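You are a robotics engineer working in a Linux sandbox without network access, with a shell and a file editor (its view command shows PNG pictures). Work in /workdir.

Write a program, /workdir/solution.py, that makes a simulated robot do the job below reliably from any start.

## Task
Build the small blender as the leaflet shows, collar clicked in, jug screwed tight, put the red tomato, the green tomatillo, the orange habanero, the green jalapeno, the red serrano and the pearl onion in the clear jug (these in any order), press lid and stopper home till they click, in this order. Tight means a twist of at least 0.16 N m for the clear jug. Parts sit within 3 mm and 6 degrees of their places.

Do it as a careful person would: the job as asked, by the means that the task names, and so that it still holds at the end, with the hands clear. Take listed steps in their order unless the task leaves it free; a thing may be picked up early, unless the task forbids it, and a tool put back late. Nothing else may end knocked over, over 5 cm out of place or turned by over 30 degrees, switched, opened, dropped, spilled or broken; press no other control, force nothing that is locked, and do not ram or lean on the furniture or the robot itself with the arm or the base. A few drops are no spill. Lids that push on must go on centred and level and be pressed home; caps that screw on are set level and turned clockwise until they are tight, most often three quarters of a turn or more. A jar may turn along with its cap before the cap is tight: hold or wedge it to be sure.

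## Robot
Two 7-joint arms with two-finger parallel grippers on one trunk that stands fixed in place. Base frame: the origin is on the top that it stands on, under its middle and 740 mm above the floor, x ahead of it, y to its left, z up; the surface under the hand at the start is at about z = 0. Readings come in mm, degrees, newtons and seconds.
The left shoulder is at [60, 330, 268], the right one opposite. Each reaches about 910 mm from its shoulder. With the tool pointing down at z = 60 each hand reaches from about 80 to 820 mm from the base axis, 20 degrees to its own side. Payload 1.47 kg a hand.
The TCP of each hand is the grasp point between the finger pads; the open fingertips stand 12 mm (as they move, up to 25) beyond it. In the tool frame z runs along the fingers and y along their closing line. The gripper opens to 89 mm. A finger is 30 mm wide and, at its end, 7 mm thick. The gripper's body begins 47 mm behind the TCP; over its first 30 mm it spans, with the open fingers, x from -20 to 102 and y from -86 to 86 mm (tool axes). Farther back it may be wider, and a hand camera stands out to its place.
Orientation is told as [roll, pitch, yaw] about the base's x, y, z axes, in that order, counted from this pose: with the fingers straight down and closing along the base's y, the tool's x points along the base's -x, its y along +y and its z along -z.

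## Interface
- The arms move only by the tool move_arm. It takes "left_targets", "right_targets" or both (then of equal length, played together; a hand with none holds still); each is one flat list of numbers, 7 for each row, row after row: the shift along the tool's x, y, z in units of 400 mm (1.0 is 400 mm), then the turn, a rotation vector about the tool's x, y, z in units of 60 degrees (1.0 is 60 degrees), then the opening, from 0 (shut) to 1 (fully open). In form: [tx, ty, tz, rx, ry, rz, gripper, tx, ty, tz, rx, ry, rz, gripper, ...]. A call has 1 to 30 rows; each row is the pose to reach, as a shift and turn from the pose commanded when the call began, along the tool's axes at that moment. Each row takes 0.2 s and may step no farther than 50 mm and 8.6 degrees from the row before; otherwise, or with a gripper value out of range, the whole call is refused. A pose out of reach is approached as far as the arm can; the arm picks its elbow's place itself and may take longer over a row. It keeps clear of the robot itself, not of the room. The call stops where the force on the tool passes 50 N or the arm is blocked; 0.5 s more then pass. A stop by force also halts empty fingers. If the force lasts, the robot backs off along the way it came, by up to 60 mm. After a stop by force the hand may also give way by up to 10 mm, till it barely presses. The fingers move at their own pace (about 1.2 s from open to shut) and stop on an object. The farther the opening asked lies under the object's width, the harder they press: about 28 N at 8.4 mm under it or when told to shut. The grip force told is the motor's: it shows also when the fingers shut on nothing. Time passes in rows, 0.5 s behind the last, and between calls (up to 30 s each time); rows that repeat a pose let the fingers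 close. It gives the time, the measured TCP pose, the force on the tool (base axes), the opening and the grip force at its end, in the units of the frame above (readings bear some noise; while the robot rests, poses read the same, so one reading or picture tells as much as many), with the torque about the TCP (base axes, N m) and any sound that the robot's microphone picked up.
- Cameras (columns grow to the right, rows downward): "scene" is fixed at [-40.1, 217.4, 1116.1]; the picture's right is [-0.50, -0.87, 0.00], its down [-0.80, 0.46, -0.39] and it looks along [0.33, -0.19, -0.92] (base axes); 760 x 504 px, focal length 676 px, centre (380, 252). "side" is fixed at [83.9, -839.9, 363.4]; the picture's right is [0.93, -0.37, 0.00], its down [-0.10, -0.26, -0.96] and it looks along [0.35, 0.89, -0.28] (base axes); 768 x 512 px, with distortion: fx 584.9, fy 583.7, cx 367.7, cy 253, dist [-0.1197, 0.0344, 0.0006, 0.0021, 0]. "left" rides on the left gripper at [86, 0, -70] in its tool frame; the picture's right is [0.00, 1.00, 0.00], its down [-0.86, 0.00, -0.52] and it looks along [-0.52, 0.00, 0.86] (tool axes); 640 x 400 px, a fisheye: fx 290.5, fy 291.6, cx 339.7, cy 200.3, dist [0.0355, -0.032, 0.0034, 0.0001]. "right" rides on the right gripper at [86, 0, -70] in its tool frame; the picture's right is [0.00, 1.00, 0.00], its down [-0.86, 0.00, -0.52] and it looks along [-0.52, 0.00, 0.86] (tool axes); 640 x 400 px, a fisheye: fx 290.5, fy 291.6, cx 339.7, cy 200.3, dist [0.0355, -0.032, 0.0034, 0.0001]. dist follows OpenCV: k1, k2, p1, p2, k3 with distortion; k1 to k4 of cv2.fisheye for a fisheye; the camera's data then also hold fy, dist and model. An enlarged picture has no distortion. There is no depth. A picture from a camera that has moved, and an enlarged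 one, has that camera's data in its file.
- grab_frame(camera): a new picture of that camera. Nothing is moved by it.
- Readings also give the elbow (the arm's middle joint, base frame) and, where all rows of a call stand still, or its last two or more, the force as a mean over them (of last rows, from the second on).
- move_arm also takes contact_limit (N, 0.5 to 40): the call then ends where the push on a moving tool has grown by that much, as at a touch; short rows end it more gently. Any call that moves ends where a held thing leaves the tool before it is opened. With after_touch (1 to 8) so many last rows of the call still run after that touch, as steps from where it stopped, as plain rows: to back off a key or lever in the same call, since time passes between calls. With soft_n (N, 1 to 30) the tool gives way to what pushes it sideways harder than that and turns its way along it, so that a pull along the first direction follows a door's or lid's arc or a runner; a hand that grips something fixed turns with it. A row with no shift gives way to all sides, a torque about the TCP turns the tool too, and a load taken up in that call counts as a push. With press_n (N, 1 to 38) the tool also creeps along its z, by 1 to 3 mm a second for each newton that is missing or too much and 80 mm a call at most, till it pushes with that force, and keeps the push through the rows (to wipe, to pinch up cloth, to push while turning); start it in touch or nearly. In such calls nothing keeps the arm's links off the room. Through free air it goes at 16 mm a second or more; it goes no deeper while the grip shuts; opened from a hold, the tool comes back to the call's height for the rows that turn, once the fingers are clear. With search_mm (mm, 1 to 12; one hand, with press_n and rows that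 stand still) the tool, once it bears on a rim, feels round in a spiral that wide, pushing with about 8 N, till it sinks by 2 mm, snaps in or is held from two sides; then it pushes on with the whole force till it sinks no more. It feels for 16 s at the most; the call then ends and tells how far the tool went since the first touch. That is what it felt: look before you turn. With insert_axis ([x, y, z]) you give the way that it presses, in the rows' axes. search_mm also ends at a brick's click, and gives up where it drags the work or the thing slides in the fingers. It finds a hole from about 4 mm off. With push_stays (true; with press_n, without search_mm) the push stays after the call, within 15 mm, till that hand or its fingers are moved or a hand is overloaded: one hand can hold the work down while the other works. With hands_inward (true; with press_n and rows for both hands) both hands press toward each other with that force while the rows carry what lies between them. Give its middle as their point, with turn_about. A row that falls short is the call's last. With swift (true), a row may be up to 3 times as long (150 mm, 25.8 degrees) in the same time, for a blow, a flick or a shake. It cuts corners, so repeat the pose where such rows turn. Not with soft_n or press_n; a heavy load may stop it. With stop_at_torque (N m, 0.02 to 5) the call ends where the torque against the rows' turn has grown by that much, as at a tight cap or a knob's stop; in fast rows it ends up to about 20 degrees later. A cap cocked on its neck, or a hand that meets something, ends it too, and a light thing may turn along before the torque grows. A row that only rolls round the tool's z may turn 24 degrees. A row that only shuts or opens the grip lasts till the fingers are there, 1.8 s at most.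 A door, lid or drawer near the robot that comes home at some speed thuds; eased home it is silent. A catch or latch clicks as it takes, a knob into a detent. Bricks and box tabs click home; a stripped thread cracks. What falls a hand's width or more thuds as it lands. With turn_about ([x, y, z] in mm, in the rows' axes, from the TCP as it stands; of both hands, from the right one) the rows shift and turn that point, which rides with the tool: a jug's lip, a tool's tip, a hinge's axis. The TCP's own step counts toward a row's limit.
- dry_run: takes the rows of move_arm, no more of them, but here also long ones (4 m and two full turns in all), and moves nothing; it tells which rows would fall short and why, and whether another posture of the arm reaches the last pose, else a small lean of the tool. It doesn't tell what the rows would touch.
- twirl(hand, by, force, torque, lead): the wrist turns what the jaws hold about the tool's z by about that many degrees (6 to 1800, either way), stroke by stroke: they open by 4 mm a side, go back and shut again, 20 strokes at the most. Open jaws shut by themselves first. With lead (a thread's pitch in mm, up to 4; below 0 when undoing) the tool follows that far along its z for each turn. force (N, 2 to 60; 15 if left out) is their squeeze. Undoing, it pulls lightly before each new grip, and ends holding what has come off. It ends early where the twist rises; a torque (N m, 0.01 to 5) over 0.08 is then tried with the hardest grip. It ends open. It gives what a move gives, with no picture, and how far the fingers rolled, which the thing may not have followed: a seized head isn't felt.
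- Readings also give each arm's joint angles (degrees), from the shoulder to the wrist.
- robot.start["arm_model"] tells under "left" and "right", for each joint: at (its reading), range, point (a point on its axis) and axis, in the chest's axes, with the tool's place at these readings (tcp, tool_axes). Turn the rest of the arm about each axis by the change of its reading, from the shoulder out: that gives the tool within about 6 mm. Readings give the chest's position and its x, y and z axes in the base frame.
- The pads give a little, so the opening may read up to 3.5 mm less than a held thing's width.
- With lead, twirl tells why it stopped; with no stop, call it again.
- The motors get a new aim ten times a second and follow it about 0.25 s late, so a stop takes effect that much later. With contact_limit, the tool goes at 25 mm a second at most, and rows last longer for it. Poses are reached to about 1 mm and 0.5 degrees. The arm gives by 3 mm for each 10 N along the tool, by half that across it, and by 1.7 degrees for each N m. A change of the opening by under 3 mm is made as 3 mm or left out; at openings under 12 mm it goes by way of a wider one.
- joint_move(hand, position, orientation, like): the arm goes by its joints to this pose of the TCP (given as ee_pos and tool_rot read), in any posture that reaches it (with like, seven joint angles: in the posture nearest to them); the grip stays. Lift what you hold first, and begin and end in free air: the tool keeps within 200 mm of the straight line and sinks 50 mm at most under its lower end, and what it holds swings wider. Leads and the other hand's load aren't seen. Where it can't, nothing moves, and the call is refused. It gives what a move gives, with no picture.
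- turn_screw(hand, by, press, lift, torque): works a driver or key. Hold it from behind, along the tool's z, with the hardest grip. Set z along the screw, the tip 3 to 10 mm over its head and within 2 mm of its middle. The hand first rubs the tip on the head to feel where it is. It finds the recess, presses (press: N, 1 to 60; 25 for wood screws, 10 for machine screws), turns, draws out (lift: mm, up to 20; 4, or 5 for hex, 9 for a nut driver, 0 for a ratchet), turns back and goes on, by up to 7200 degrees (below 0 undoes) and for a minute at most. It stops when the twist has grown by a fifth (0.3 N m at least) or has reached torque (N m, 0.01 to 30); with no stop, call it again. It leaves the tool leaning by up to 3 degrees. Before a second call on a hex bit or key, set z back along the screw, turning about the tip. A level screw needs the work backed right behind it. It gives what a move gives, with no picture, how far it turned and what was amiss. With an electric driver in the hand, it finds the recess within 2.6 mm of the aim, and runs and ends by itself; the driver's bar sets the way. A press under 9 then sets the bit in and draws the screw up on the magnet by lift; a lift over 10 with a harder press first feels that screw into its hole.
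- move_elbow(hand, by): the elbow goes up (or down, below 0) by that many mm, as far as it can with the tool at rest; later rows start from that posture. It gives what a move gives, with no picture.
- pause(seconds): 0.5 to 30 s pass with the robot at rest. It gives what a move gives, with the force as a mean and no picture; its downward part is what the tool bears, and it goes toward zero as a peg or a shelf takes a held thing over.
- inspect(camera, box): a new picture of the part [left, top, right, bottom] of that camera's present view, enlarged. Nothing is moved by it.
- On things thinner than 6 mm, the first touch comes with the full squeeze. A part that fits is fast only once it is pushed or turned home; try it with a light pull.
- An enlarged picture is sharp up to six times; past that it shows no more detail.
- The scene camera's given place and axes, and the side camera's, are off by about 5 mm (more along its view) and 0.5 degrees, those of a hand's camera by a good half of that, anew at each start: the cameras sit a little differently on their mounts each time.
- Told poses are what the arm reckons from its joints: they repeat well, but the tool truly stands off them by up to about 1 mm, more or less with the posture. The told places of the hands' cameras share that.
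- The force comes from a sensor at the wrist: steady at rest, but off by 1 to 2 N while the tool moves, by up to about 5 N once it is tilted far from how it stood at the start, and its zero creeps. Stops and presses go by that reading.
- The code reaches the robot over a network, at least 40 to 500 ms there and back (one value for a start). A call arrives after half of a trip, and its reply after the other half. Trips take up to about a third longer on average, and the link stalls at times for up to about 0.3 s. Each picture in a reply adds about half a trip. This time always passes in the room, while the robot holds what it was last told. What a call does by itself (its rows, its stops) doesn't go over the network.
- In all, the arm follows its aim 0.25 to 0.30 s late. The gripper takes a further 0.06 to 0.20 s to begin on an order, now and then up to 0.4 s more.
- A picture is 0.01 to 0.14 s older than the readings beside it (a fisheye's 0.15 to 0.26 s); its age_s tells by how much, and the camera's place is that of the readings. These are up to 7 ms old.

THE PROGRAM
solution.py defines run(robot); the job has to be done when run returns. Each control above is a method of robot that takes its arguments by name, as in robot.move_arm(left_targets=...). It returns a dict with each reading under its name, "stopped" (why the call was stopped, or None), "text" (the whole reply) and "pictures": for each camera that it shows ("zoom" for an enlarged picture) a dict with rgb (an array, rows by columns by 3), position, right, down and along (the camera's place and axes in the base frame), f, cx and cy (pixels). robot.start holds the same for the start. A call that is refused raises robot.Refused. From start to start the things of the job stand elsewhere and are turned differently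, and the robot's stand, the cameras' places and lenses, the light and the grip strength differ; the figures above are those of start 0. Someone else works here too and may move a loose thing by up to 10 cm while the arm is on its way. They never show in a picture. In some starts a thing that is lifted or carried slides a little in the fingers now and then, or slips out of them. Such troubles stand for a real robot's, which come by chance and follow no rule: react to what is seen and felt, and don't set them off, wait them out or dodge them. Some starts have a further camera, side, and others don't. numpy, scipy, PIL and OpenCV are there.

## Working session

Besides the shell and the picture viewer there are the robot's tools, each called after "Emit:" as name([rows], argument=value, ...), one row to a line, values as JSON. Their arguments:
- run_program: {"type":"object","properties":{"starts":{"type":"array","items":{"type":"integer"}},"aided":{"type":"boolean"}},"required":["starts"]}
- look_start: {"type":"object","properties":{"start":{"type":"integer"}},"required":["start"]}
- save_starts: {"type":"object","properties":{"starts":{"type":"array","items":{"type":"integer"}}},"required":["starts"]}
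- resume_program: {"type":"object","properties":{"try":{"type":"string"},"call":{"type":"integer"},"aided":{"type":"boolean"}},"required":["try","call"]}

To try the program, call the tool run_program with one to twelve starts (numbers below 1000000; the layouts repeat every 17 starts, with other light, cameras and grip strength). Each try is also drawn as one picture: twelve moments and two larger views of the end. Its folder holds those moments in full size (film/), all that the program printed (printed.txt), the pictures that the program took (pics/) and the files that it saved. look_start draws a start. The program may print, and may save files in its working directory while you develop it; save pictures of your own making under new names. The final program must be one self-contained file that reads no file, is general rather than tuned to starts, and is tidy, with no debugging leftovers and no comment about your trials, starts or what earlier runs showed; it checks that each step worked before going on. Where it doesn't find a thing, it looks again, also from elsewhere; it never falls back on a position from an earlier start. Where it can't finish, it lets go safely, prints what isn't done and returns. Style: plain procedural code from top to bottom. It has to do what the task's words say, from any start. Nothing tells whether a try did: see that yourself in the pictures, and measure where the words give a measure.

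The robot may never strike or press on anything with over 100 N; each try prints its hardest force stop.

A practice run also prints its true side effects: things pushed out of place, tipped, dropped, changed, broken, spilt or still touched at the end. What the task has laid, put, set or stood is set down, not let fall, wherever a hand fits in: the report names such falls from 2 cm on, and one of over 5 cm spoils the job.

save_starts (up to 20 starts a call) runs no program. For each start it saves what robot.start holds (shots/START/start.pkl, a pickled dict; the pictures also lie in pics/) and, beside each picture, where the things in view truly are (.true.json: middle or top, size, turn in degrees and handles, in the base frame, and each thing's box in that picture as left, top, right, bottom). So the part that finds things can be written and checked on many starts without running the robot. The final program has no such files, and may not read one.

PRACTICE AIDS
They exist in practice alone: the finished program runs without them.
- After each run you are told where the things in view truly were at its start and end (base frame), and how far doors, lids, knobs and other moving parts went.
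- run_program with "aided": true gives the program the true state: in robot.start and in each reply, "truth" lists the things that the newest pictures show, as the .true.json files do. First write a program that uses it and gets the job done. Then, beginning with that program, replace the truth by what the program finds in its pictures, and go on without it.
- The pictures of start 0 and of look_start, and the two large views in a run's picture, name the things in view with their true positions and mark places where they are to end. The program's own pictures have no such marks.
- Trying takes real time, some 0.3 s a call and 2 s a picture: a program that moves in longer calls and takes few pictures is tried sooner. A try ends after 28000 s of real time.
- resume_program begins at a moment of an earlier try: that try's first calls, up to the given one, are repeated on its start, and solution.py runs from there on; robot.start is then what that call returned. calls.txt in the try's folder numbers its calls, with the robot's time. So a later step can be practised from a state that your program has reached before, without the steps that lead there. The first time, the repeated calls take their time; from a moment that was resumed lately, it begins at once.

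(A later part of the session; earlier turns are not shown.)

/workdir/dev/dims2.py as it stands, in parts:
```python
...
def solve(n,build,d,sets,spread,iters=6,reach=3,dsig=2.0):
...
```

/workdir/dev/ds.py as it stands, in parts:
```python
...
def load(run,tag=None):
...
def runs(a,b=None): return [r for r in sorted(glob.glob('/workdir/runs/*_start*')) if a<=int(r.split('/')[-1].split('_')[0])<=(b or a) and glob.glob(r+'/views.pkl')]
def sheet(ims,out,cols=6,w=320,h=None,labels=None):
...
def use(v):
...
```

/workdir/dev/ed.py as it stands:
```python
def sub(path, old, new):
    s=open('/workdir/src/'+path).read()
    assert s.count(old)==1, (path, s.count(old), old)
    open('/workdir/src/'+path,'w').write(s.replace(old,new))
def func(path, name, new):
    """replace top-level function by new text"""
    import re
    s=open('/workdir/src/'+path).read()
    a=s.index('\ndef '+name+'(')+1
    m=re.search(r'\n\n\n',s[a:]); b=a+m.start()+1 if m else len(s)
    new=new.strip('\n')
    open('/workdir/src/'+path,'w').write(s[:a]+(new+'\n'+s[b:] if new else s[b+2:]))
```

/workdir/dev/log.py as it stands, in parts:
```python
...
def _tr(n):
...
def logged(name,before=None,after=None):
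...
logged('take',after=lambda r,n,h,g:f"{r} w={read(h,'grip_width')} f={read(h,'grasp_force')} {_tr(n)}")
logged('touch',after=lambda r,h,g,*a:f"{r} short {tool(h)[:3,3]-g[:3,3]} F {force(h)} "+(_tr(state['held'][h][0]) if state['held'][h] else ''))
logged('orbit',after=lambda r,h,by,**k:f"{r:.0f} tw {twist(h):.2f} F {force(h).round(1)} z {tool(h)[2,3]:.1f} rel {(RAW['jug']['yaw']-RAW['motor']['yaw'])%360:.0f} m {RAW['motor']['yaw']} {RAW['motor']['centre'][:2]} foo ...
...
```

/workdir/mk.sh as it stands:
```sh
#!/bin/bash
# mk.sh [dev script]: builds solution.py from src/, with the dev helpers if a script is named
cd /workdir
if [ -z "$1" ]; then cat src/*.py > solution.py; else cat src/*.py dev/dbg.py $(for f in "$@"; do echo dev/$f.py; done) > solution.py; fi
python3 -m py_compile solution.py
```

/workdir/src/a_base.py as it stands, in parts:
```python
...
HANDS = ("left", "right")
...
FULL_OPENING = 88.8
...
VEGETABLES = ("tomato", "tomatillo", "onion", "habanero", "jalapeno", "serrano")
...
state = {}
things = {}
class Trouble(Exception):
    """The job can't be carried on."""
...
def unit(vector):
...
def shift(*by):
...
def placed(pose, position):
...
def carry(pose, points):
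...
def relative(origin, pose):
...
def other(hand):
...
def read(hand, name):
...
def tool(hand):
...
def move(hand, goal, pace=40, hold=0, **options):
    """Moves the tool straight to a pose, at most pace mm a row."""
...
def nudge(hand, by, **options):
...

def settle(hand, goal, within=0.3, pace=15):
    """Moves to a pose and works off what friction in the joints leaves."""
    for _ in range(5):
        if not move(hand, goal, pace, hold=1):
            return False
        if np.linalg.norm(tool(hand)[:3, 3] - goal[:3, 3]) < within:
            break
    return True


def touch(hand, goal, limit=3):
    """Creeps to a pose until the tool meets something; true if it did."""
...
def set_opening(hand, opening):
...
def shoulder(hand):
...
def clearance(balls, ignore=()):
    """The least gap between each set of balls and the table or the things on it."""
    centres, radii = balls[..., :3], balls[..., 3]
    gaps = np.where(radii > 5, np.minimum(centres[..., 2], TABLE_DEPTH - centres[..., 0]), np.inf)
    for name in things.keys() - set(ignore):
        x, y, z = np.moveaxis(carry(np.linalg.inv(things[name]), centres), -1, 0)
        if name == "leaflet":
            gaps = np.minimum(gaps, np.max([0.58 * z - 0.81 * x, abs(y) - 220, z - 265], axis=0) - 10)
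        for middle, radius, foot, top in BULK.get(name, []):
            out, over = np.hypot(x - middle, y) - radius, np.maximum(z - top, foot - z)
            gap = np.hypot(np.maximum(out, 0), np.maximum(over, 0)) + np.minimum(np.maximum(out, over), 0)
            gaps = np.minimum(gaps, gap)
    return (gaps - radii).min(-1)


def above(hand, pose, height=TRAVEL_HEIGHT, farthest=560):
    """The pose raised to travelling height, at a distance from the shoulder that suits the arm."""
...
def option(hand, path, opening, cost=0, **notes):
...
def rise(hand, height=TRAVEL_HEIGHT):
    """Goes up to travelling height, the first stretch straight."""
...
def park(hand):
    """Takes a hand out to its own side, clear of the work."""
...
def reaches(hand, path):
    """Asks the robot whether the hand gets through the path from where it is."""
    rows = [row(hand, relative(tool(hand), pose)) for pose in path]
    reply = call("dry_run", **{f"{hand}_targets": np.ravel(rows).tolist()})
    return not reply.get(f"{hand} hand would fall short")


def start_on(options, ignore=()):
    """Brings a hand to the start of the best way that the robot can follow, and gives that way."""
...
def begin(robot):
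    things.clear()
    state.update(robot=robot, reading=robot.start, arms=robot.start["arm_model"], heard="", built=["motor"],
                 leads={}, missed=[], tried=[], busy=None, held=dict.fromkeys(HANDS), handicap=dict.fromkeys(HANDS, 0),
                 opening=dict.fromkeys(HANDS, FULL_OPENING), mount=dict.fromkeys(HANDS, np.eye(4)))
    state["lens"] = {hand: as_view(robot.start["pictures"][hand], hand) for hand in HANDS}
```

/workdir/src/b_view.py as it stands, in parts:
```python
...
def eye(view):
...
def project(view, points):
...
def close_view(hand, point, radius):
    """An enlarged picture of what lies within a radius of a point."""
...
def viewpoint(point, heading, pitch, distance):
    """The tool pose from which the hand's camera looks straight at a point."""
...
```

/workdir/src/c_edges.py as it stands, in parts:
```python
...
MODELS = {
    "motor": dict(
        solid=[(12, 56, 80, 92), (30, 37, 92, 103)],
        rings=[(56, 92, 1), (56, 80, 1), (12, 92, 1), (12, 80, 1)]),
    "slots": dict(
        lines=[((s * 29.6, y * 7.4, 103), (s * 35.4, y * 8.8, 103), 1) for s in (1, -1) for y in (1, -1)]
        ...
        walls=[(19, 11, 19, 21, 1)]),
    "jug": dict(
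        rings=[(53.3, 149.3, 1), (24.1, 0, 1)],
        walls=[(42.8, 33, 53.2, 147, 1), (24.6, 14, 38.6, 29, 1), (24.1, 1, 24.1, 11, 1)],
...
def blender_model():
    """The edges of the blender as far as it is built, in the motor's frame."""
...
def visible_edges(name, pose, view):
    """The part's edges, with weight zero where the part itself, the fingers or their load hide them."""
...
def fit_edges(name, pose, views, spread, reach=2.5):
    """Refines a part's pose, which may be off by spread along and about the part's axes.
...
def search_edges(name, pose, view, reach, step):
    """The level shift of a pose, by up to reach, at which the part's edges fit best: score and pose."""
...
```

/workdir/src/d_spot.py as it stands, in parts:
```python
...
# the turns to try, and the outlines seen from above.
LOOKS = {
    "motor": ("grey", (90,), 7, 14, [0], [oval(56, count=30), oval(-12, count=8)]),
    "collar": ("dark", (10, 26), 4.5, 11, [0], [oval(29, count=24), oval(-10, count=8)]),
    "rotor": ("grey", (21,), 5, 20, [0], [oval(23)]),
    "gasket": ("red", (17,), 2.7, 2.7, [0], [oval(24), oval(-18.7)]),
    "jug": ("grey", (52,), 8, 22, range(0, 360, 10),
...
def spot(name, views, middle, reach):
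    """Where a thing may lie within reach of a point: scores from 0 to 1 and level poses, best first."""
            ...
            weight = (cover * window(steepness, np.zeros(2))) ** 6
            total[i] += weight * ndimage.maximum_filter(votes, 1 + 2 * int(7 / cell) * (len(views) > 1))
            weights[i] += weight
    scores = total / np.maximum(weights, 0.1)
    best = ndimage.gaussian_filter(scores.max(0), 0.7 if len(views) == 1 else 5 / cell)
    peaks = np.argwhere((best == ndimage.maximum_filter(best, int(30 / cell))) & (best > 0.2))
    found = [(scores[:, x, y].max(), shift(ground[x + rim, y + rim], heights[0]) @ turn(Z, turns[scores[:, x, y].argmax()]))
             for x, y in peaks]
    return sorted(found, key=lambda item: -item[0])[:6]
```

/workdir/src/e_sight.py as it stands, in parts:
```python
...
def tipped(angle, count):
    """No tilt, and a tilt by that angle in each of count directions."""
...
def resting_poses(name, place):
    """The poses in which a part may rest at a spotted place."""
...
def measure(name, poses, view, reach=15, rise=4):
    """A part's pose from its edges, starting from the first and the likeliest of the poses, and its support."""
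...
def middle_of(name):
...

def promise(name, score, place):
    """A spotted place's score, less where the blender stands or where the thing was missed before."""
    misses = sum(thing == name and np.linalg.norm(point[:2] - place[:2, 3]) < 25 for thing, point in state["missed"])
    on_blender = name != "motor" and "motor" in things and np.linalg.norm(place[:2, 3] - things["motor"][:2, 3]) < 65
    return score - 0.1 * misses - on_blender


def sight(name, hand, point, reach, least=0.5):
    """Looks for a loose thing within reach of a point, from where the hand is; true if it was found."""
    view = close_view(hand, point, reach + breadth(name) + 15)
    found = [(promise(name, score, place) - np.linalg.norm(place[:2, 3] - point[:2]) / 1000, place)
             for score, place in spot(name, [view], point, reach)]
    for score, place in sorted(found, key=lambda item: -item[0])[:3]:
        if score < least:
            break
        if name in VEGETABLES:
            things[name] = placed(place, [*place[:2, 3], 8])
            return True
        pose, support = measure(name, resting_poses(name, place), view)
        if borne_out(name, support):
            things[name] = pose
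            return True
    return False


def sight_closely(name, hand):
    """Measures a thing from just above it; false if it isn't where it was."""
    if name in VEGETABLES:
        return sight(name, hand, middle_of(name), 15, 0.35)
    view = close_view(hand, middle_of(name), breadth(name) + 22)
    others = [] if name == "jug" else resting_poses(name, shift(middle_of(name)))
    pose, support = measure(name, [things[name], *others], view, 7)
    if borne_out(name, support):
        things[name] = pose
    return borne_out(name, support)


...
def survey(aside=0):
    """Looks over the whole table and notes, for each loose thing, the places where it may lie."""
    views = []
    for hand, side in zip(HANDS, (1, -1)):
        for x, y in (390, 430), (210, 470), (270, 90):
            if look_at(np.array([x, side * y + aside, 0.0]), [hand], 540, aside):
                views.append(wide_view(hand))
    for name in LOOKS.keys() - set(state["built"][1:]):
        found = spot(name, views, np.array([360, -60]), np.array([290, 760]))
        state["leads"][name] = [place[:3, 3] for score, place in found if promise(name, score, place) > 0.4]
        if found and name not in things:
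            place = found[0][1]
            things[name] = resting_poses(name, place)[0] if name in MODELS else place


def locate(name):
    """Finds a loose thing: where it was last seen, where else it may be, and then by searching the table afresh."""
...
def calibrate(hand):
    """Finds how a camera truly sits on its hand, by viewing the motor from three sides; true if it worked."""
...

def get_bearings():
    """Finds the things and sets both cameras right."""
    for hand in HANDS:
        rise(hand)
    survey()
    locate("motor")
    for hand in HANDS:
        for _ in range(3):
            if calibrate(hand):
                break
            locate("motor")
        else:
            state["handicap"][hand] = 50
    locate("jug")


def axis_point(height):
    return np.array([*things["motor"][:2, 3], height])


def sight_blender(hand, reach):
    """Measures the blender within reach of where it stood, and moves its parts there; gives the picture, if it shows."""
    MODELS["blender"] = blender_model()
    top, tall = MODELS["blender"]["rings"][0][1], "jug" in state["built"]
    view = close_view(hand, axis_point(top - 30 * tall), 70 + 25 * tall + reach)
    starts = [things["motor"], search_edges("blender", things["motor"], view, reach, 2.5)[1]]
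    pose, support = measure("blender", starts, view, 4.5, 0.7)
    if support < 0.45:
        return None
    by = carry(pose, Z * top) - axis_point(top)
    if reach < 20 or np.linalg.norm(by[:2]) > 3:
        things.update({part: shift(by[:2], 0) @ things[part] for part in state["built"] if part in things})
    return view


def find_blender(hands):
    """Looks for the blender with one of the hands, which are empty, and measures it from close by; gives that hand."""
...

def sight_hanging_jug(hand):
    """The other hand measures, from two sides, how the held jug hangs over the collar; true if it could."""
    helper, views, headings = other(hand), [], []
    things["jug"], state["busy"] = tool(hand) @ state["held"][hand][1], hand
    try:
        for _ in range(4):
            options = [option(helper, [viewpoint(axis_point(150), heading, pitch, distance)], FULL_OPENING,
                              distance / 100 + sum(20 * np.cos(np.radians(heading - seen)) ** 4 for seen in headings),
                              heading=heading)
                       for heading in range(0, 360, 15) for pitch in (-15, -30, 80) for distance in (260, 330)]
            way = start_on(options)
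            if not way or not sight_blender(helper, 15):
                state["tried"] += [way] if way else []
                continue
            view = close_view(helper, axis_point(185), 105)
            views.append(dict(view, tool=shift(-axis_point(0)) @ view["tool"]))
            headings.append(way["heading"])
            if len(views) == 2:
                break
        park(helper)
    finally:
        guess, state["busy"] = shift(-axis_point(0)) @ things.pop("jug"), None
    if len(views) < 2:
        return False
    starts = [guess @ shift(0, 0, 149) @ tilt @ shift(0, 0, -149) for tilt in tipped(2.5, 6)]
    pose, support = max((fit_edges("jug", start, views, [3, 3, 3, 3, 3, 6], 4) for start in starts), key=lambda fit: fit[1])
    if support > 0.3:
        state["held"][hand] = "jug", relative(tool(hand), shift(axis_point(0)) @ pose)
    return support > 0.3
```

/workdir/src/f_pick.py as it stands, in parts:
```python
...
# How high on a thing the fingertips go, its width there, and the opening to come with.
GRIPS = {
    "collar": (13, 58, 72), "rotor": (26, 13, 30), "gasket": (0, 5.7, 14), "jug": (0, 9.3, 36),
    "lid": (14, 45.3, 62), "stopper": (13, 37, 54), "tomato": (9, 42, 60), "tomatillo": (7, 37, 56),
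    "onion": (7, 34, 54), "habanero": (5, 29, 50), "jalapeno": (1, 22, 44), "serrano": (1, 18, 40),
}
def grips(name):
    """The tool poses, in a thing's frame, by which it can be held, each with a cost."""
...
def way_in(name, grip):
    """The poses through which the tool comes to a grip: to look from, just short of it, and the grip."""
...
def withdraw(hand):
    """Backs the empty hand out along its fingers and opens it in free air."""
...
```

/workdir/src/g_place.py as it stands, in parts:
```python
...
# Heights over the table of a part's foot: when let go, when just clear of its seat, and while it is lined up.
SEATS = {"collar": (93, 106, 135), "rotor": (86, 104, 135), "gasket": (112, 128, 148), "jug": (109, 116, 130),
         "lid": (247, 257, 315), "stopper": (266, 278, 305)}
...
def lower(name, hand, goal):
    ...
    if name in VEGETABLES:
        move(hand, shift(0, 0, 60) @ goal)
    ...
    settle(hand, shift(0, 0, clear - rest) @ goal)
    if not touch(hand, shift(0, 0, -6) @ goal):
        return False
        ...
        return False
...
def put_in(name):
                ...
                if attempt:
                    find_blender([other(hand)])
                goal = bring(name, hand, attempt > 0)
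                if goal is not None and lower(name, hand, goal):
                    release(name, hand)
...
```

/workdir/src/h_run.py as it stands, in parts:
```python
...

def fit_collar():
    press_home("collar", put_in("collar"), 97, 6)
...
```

View /workdir/my/m1.png

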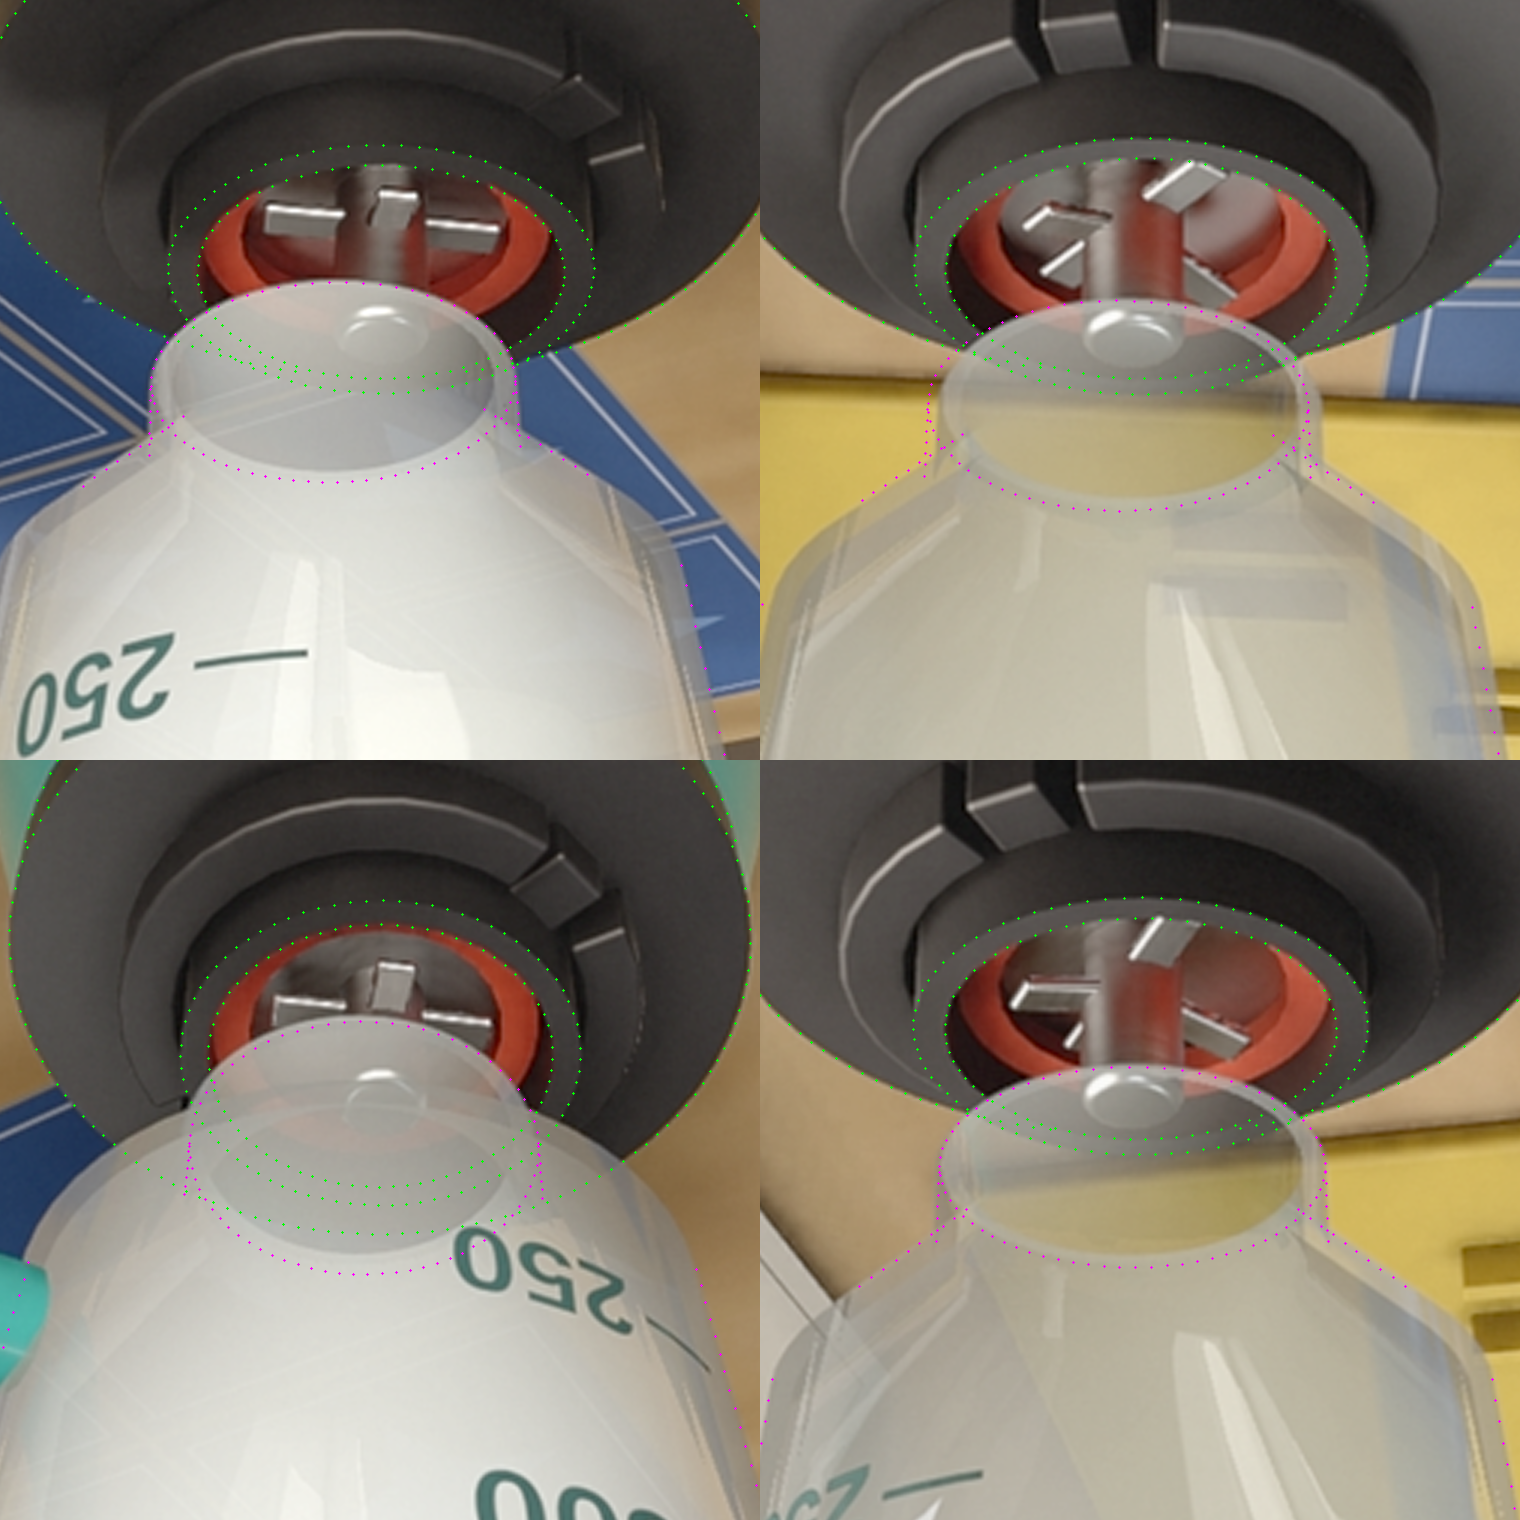

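```bash
cd /workdir; cat > /tmp/e.py <<'E'
exec(open('/workdir/dev/ed.py').read())
A='a_base.py'; F='f_pick.py'; G='g_place.py'; H='h_run.py'; E_='e_sight.py'; C='c_edges.py'
func(A,'settle','''def settle(hand, goal, within=0.3, pace=15):
    """Moves to a pose and works off what friction in the joints leaves, at the foot of a held thing or at the TCP."""
    point = state["held"][hand][1][:3, 3] if state["held"][hand] else np.zeros(3)
    for count in range(6):
        miss = carry(goal, point) - carry(tool(hand), point)
        if count and np.linalg.norm(miss) < within:
            break
        if not move(hand, goal if count < 2 else shift(miss) @ tool(hand), pace, hold=1):
            return False
    return True
''')
sub(G,'''    if not touch(hand, shift(0, 0, -6) @ goal):''','''    if not touch(hand, shift(0, 0, rest - clear - 6) @ tool(hand)):''')
sub(G,'"jug": (109, 116, 130)','"jug": (109, 115, 130)')
sub(C,'''    "jug": dict(
''','''    "jug's foot": dict(
        rings=[(24.1, 0, 1), (21.7, 0, 1)],
        walls=[(24.1, 1, 24.1, 11, 2), (24.6, 14, 38.6, 29, 1)]),
    "jug": dict(
''')
sub(E_,'''    if reach < 20 or np.linalg.norm(by[:2]) > 3:
        things.update({part: shift(by[:2], 0) @ things[part] for part in state["built"] if part in things})
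    return view
''','''    if reach < 20 or np.linalg.norm(by[:2]) > 4:
        things.update({part: shift(by[:2], 0) @ things[part] for part in state["built"] if part in things})
    return dict(view, top=carry(pose, Z * top))
''')
func(E_,'sight_hanging_jug','''def side_views(helper):
    """Two pictures of what hangs over the collar, from different sides, each set right by the collar's place in it."""
    views, headings = [], []
    for _ in range(4):
        options = [option(helper, [viewpoint(axis_point(150), heading, pitch, distance)], FULL_OPENING,
                          distance / 100 + sum(20 * np.cos(np.radians(heading - seen)) ** 4 for seen in headings),
                          heading=heading)
                   for heading in range(0, 360, 15) for pitch in (-25, -35, 90) for distance in (260, 330)]
        way = start_on(options)
        blender = way and sight_blender(helper, 20)
        if blender:
            view = close_view(helper, axis_point(185), 105)
            views.append(dict(view, tool=shift(112 * Z - blender["top"]) @ view["tool"]))
            headings.append(way["heading"])
        elif way:
            state["tried"].append(way)
        if len(views) == 2:
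            break
    park(helper)
    return [dict(view, tool=shift(axis_point(0)) @ view["tool"]) for view in views]


def locate_foot(pose, views):
    """The jug's pose with its foot where the sight lines to it cross, and how far they pass each other."""
    for reach, step in (9, 0.5), (3, 0.2):
        feet = np.array([search_edges("jug's foot", pose, view, reach, step)[1][:3, 3] for view in views])
        lines = unit(feet - [eye(view)[:3, 3] for view in views])
        across = np.eye(3) - lines[:, None] * lines[..., None]
        pose = placed(pose, np.linalg.solve(across.sum(0), np.einsum("nij,nj->i", across, feet)))
    return pose, np.linalg.norm(np.einsum("nij,nj->ni", across, feet - pose[:3, 3]), axis=1).sum()


def sight_hanging_jug(hand):
    """The other hand measures how the held jug hangs over the collar; true if it could."""
    guess = tool(hand) @ state["held"][hand][1]
    things["jug"], state["busy"] = guess, hand
    try:
        views = side_views(other(hand))
    finally:
        del things["jug"]
        state["busy"] = None
    if len(views) < 2:
        return False
    starts = [guess @ shift(0, 0, 149) @ tilt @ shift(0, 0, -149) for tilt in tipped(2.5, 6) + tipped(6, 12)]
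    pose, support = max((fit_edges("jug", start, views, [3, 3, 3, 3, 3, 6], 4) for start in starts), key=lambda fit: fit[1])
    pose, gap = locate_foot(pose, views)
    if support < 0.25 or gap > 1.5:
        return False
    state["held"][hand] = "jug", relative(tool(hand), fit_edges("jug", pose, views, [0.05] * 3 + [1, 1, 1], 2)[0])
    return True
''')
sub(C,'rings=[(53.3, 149.3, 1), (24.1, 0, 1)],','rings=[(53.3, 149.3, 1), (24.1, 0, 1)],')
E
python3 /tmp/e.py; cat > dev/t23.py <<'E'
exec(open('/workdir/dev/ds.py').read())
state['built']=['motor','collar','rotor','gasket']; MODELS['blender']=blender_model()
ims=[];L=[]
def pairs(n):
  for r in runs(n):
    al=load(r); vs=[(al[i-1],v) for i,v in enumerate(al) if v['tag'].startswith('sight_hanging')]
    for k in range(0,len(vs)-1,2):
        pair=vs[k:k+2]; views=[]
        for b,v in pair:
            use(v); m=measure('blender',[b['things']['motor']],b,4.5,0.7)[0]
            off=carry(m,112*Z)-112*Z
            views.append(dict(v,tool=shift(-off)@v['tool'])); views[-1]['m']=shift(-off)@m
        guess=shift(-v['things']['motor'][:3,3])@v['things']['jug']
        yield r,views,guess
def show(v,p,n="jug's foot"):
    c=project(v,np.array([0,0,128.])); S=3; 
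    im=(255*(v['rgb']/255.)**0.7).astype(np.uint8)
    M=np.array([[S,0,260-S*c[0]],[0,S,220-S*c[1]]]); big=cv2.warpAffine(im,M,(520,440),flags=cv2.INTER_CUBIC)
    for n,q,col in((n,p,(255,0,255)),('blender',v['m'],(0,255,0))):
        P,T,W=visible_edges(n,q,v)
        for u,w in zip(project(v,carry(q,P)),W):
            if w>0: cv2.circle(big,tuple((S*u+M[:,2]).round().astype(int).tolist()),1,col,-1)
    return big
if __name__=='__main__':
  import time
  for r,views,guess in pairs(int(sys.argv[1])):
    t=time.time()
    starts = [guess @ shift(0, 0, 149) @ tilt @ shift(0, 0, -149) for tilt in tipped(2.5, 6)+tipped(6,12)]
    fits=[fit_edges("jug", s, views, [3, 3, 3, 3, 3, 6], 4) for s in starts]
    p,s=max(fits,key=lambda f:f[1]); q,gap=locate_foot(p,views)
    print(r[-10:],round(s,2),p[:3,3],q[:3,3],round(gap,2),100*p[:2,2],round(time.time()-t,1))
    ims+=[show(v,q) for v in views]
  sheet(ims[:12],'m1.png',4,520,440)
E
OMP_NUM_THREADS=1 python3 dev/t23.py 42
```

```text
042_start6 0.51 [  2.47   5.61 129.34] [  1.46   6.63 127.61] 0.64 [-0.18 -4.07] 1.0
042_start6 0.45 [  1.53   1.78 131.41] [  2.26   2.27 129.37] 2.13 [-0.53  0.1 ] 0.8
```

View /workdir/my/m1.png

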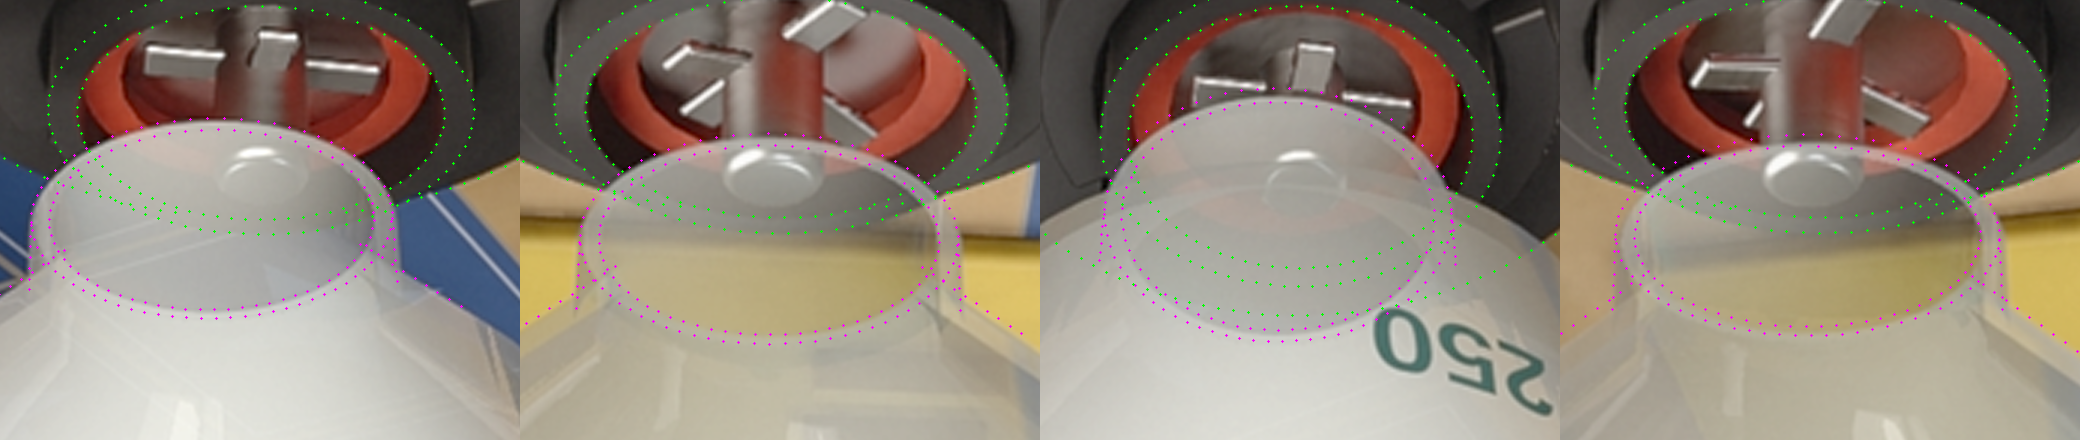

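```bash
cd /workdir; cat > /tmp/e.py <<'E'
exec(open('/workdir/dev/ed.py').read())
C='c_edges.py'
sub(C,'''        rings=[(24.1, 0, 1), (21.7, 0, 1)],
''','''        solid=[(21.7, 24.1, 0, 11)],
        rings=[(24.1, 0, 1), (21.7, 0, 0.7)],
''')
E
python3 /tmp/e.py; OMP_NUM_THREADS=1 python3 dev/t23.py 42
```

```text
042_start6 0.51 [  2.47   5.61 129.34] [  1.36   6.3  128.03] 0.16 [-0.18 -4.07] 0.9
042_start6 0.45 [  1.53   1.78 131.41] [  1.78   2.52 130.24] 0.21 [-0.53  0.1 ] 0.9
```

View /workdir/my/m1.png

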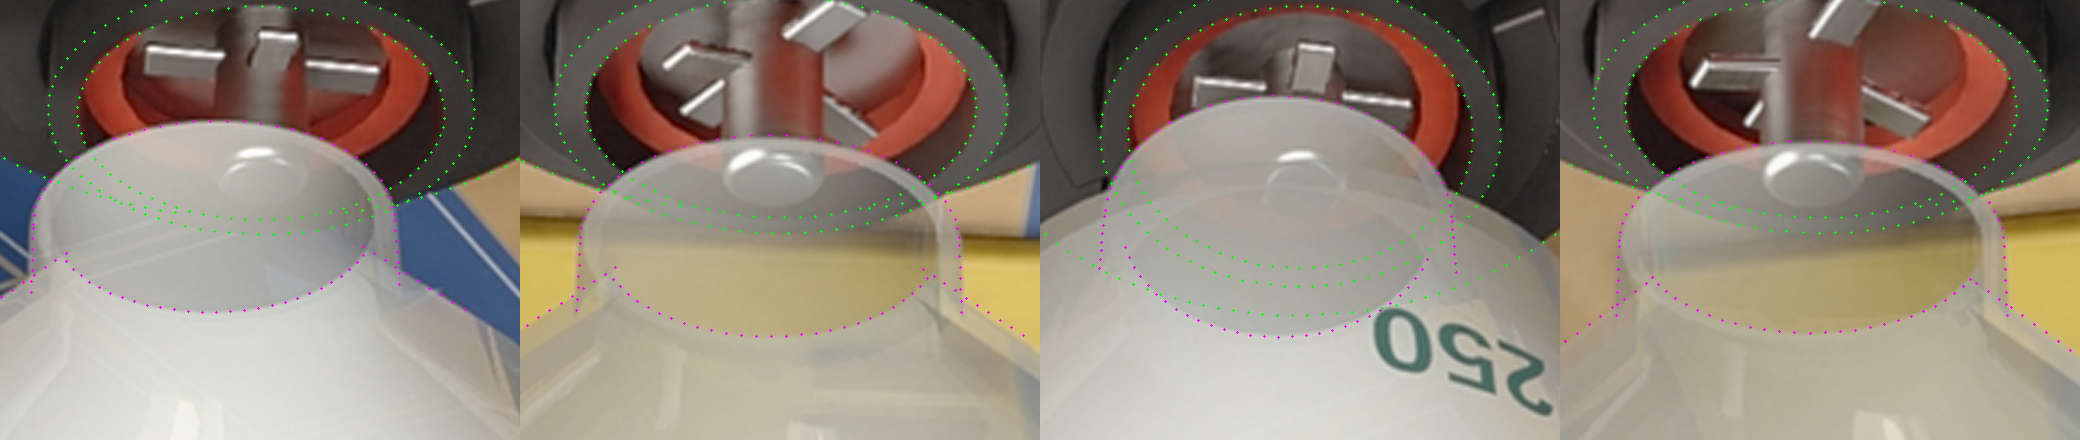

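```bash
cd /workdir; cat > /tmp/e.py <<'E'
exec(open('/workdir/dev/ed.py').read())
A='a_base.py'; F='f_pick.py'; G='g_place.py'; H='h_run.py'; E_='e_sight.py'; C='c_edges.py'; D='d_spot.py'
sub(E_,'relative(tool(hand), fit_edges("jug", pose, views, [0.05] * 3 + [1, 1, 1], 2)[0])','relative(tool(hand), pose)')
func(E_,'get_bearings','')
func(E_,'promise','''def promise(name, score, place):
    """A spotted place's score, less where the blender or the leaflet stands or where the thing was missed before."""
    misses = sum(thing == name and np.linalg.norm(point[:2] - place[:2, 3]) < 25 for thing, point in state["missed"])
    on_blender = name != "motor" and "motor" in things and np.linalg.norm(place[:2, 3] - things["motor"][:2, 3]) < 65
    x, y, _ = relative(things["leaflet"], place)[:3, 3] if name != "leaflet" and "leaflet" in things else -X
    return score - 0.1 * misses - (on_blender or (x > 0 and abs(y) < 250))
''')
sub(E_,'''    for name in LOOKS.keys() - set(state["built"][1:]):
        found = spot(name, views, np.array([360, -60]), np.array([290, 760]))
        state["leads"][name] = [place[:3, 3] for score, place in found if promise(name, score, place) > 0.4]
        if found and name not in things:
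            place = found[0][1]
            things[name] = resting_poses(name, place)[0] if name in MODELS else place
''','''    for name in (name for name in LOOKS if name not in state["built"][1:]):
        found = [(promise(name, *item), item[1]) for item in spot(name, views, np.array([360, -60]), np.array([290, 760]))]
        found = sorted((item for item in found if item[0] > 0), key=lambda item: -item[0])
        state["leads"][name] = [place[:3, 3] for score, place in found if score > 0.3]
        if found and name not in things:
            things[name] = resting_poses(name, found[0][1])[0] if name in MODELS else found[0][1]
''')
s=open('/workdir/src/'+D).read()
line=[l for l in s.split('\n') if l.startswith('    "leaflet"')][0]
s=s.replace(line+'\n','').replace('LOOKS = {\n','LOOKS = {\n'+line+'\n').replace('key=lambda item: -item[0])[:6]','key=lambda item: -item[0])[:10]')
open('/workdir/src/'+D,'w').write(s)
sub(A,'handicap=dict.fromkeys(HANDS, 0)','handicap=dict.fromkeys(HANDS, 50)')
sub(H,'def fit_collar():','''def get_bearings():
    """Finds the things, and sets both cameras right."""
    for hand in HANDS:
        rise(hand)
    survey()
    state["stand"] = things.get("motor")
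    locate("motor")
    for attempt in range(9):
        waiting = sorted(filter(state["handicap"].get, HANDS), key=lambda hand: distance_out(hand, things["motor"]))
        if len(waiting) < 2:
            slide_back(HANDS)
        if not waiting:
            break
        hand = waiting[-1] if attempt % 3 == 2 else waiting[0]
        if calibrate(hand):
            state["handicap"][hand] = 0
        else:
            locate("motor")
    if len(waiting) == 2:
        raise Trouble("the motor unit couldn't be measured")
    locate("jug")


def fit_collar():''')
s=open('/workdir/src/'+F).read()
s+='''

def distance_out(hand, pose):
    return np.linalg.norm((pose[:3, 3] - shoulder(hand))[:2])


def awkwardness(pose):
    """By how much a place is too near to one of the shoulders or too far from it."""
    return max(max(250 - distance_out(hand, pose), distance_out(hand, pose) - 650, 0) for hand in HANDS)


def slide_back(hands):
    """If the motor unit has been put where the arms can't work on it, slides it by its socket to where it stood."""
    if state["stand"] is None or awkwardness(things["motor"]) < awkwardness(state["stand"]) + 15:
        return
    by = shift((state["stand"] - things["motor"])[:2, 3], 0)
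    if np.linalg.norm(by[:3, 3]) > 150 or "jug" in state["built"]:
        return
    options = []
    for grip, cost in grips("motor"):
        _, near, pose = way_in("motor", grip)
        path = [above(HANDS[0], near), near, pose, by @ pose]
        options += [option(hand, [above(hand, near), *path[1:]], FULL_OPENING, cost) for hand in hands]
    way = start_on(options, state["built"])
    if not way:
        return
    hand, (_, near, pose, end) = way["hand"], way["path"]
    if settle(hand, near, 0.5) and not touch(hand, pose):
        if abs(set_opening(hand, 0) - GRIPS["motor"][1]) < 5:
            move(hand, by @ shift(0, 0, 2) @ tool(hand), 5)
            nudge(hand, -2 * Z)
            move_blender(tool(hand)[:3, 3] - pose[:3, 3])
        set_opening(hand, FULL_OPENING)
    withdraw(hand)
    find_blender([hand])
'''
s=s.replace('''        path = [above(HANDS[0], near), near, pose, by @ pose]
        options += [option(hand, [above(hand, near), *path[1:]], FULL_OPENING, cost) for hand in hands]
''','''        options += [option(hand, [above(hand, near), near, pose, by @ pose], FULL_OPENING, cost) for hand in hands]
''').replace('(_, near, pose, end)','(_, near, pose, _)')
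s=s.replace('''GRIPS = {
    "collar"''','''GRIPS = {
    "motor": (94.5, 76, FULL_OPENING),
    "collar"''')
open('/workdir/src/'+F,'w').write(s)
sub(E_,'''        things.update({part: shift(by[:2], 0) @ things[part] for part in state["built"] if part in things})
''','''        move_blender(by)
''')
sub(E_,'def sight_blender(','''def move_blender(by):
    things.update({part: shift(by[:2], 0) @ things[part] for part in state["built"] if part in things})


def sight_blender(''')
sub(G,'''                    find_blender([other(hand)])
''','''                    find_blender([other(hand)])
                    slide_back([other(hand)])
''')
E
python3 /tmp/e.py; cat > dev/t24.py <<'E'
exec(open('/workdir/dev/ds.py').read())
al=load('/workdir/runs/039_start1','survey')
ims=[]
for k in range(0,len(al),6):
    vs=[use(v) for v in al[k:k+6]]
    t=vs[-1]['true']['stopper'][:3,3]
    print([(round(float(s),2),p[:2,3].round().tolist()) for s,p in spot('stopper',vs,np.array([360,-60]),np.array([290,760]))],t)
    for v in vs[3:]:
        f=spot('stopper',[v],t,20); c=project(v,t+12*Z); print('   ',c,[round(float(s),2) for s,p in f])
        im=v['rgb'].copy(); cv2.circle(im,tuple(c.astype(int).tolist()),20,(255,0,255),1); ims.append(im)
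sheet(ims,'m1.png',3,640,400)
E
OMP_NUM_THREADS=1 python3 dev/t24.py
```

```text
[(0.99, [210.0, -603.0]), (0.9, [552.0, -54.0]), (0.85, [630.0, -6.0]), (0.77, [192.0, 45.0]), (0.76, [558.0, -252.0]), (0.75, [342.0, -639.0]), (0.74, [414.0, -240.0]), (0.72, [231.0, 21.0]), (0.57, [588.0, -63.0]), (0.56, [135.0, 474.0])] [ 339. -644.    8.]
    [458.09 195.07] [0.72]
    [364.02  80.64] [0.78]
    [500.48 339.97] []
[(0.91, [648.0, -24.0]), (0.91, [342.0, -642.0]), (0.83, [555.0, -54.0]), (0.79, [405.0, -192.0]), (0.72, [603.0, 486.0]), (0.72, [561.0, -240.0]), (0.66, [135.0, 489.0]), (0.64, [168.0, 489.0]), (0.63, [600.0, -177.0]), (0.63, [561.0, -267.0])] [ 340. -645.    8.]
    [426.59 292.97] [0.24]
    [474.08 165.21] [0.9]
    [329.86 407.89] []
[(0.88, [648.0, 12.0]), (0.83, [552.0, -54.0]), (0.79, [342.0, -642.0]), (0.73, [561.0, -246.0]), (0.61, [615.0, -120.0]), (0.57, [381.0, -183.0]), (0.57, [618.0, 21.0]), (0.5, [234.0, 135.0]), (0.47, [324.0, -75.0]), (0.46, [648.0, -324.0])] [ 340. -645.    8.]
    [399.18 126.33] [0.52]
    [256.87 143.89] [1.0]
    [570.21 159.61] [1.0]
```

View /workdir/my/m1.png

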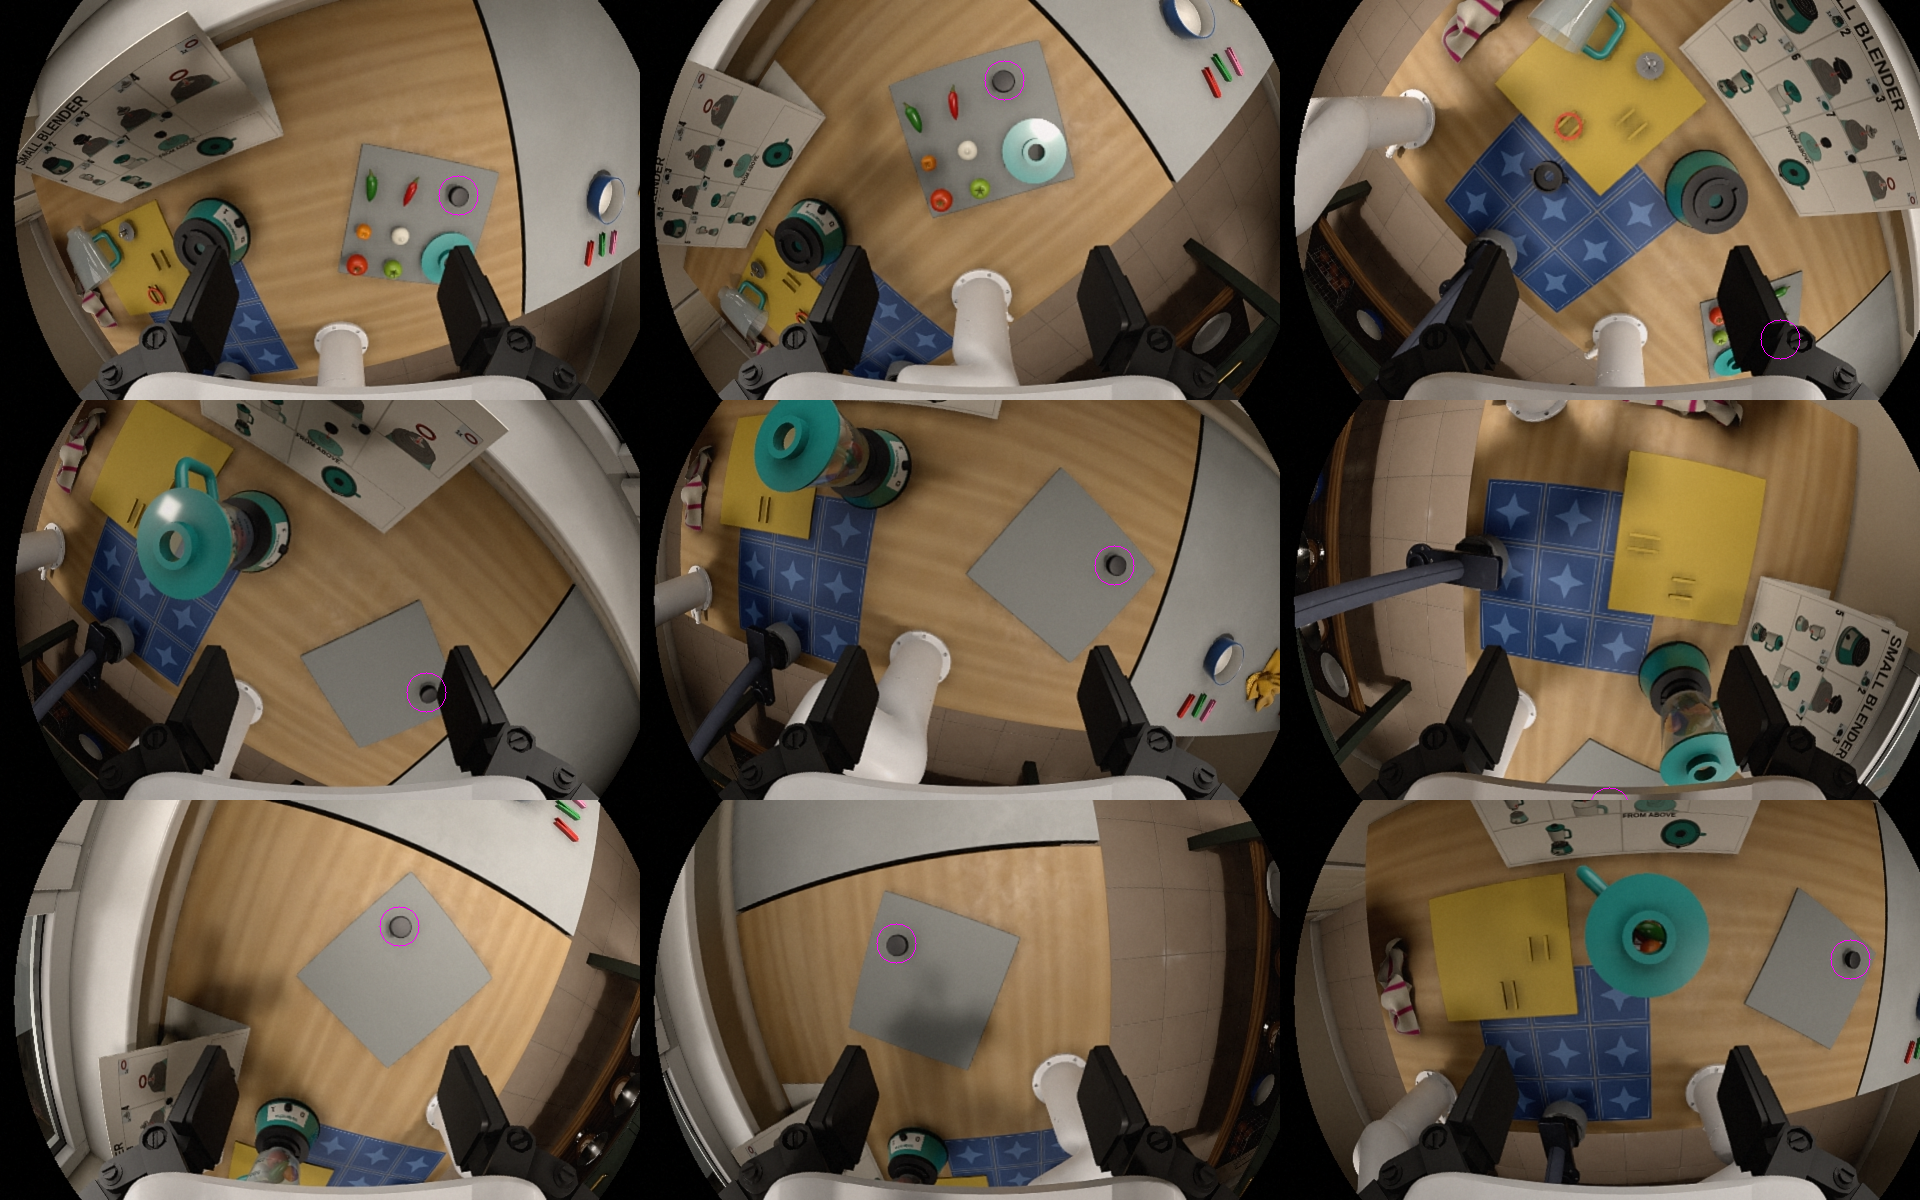

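```bash
cd /workdir; cat > /tmp/e.py <<'E'
exec(open('/workdir/dev/ed.py').read())
E_='e_sight.py'
sub(E_,'def sight(name, hand, point, reach, least=0.5):','def sight(name, hand, point, reach):')
sub(E_,'        if score < least:','        if score < (0.5 if name in VEGETABLES and reach > 20 else 0.35):')
sub(E_,'middle_of(name), 15, 0.35)','middle_of(name), 15)')
E
python3 /tmp/e.py; cat >> dev/log.py <<'E'
logged('slide_back',before=lambda h:RAW.__setitem__('_t',(T(),)),after=lambda r,*a:None if T()==RAW['_t'][0] else 'SLID '+_tr('motor'))
logged('locate_foot',after=lambda r,p,v:f'gap {r[1]:.2f} moved {r[0][:3,3]-p[:3,3]}')
logged('squeeze_gently',after=lambda r,h,w,n:None if n>10 else f"TIGHTEN {w:.1f} -> {read(h,'grip_width')} f {read(h,'grasp_force')}")
logged('settle',after=lambda r,h,g,*a:f"foot {(tool(h)@state['held'][h][1])[:3,3]-axis_point(0)}" if state['held'][h] else None)
E
sed -i "s/(_tr(state\['held'\]\[h\]\[0\]) if state/(str((tool(h)@state['held'][h][1])[:3,3]-axis_point(0))+_tr(state['held'][h][0]) if state/" dev/log.py
./mk.sh log
```

```text
(no output)
```

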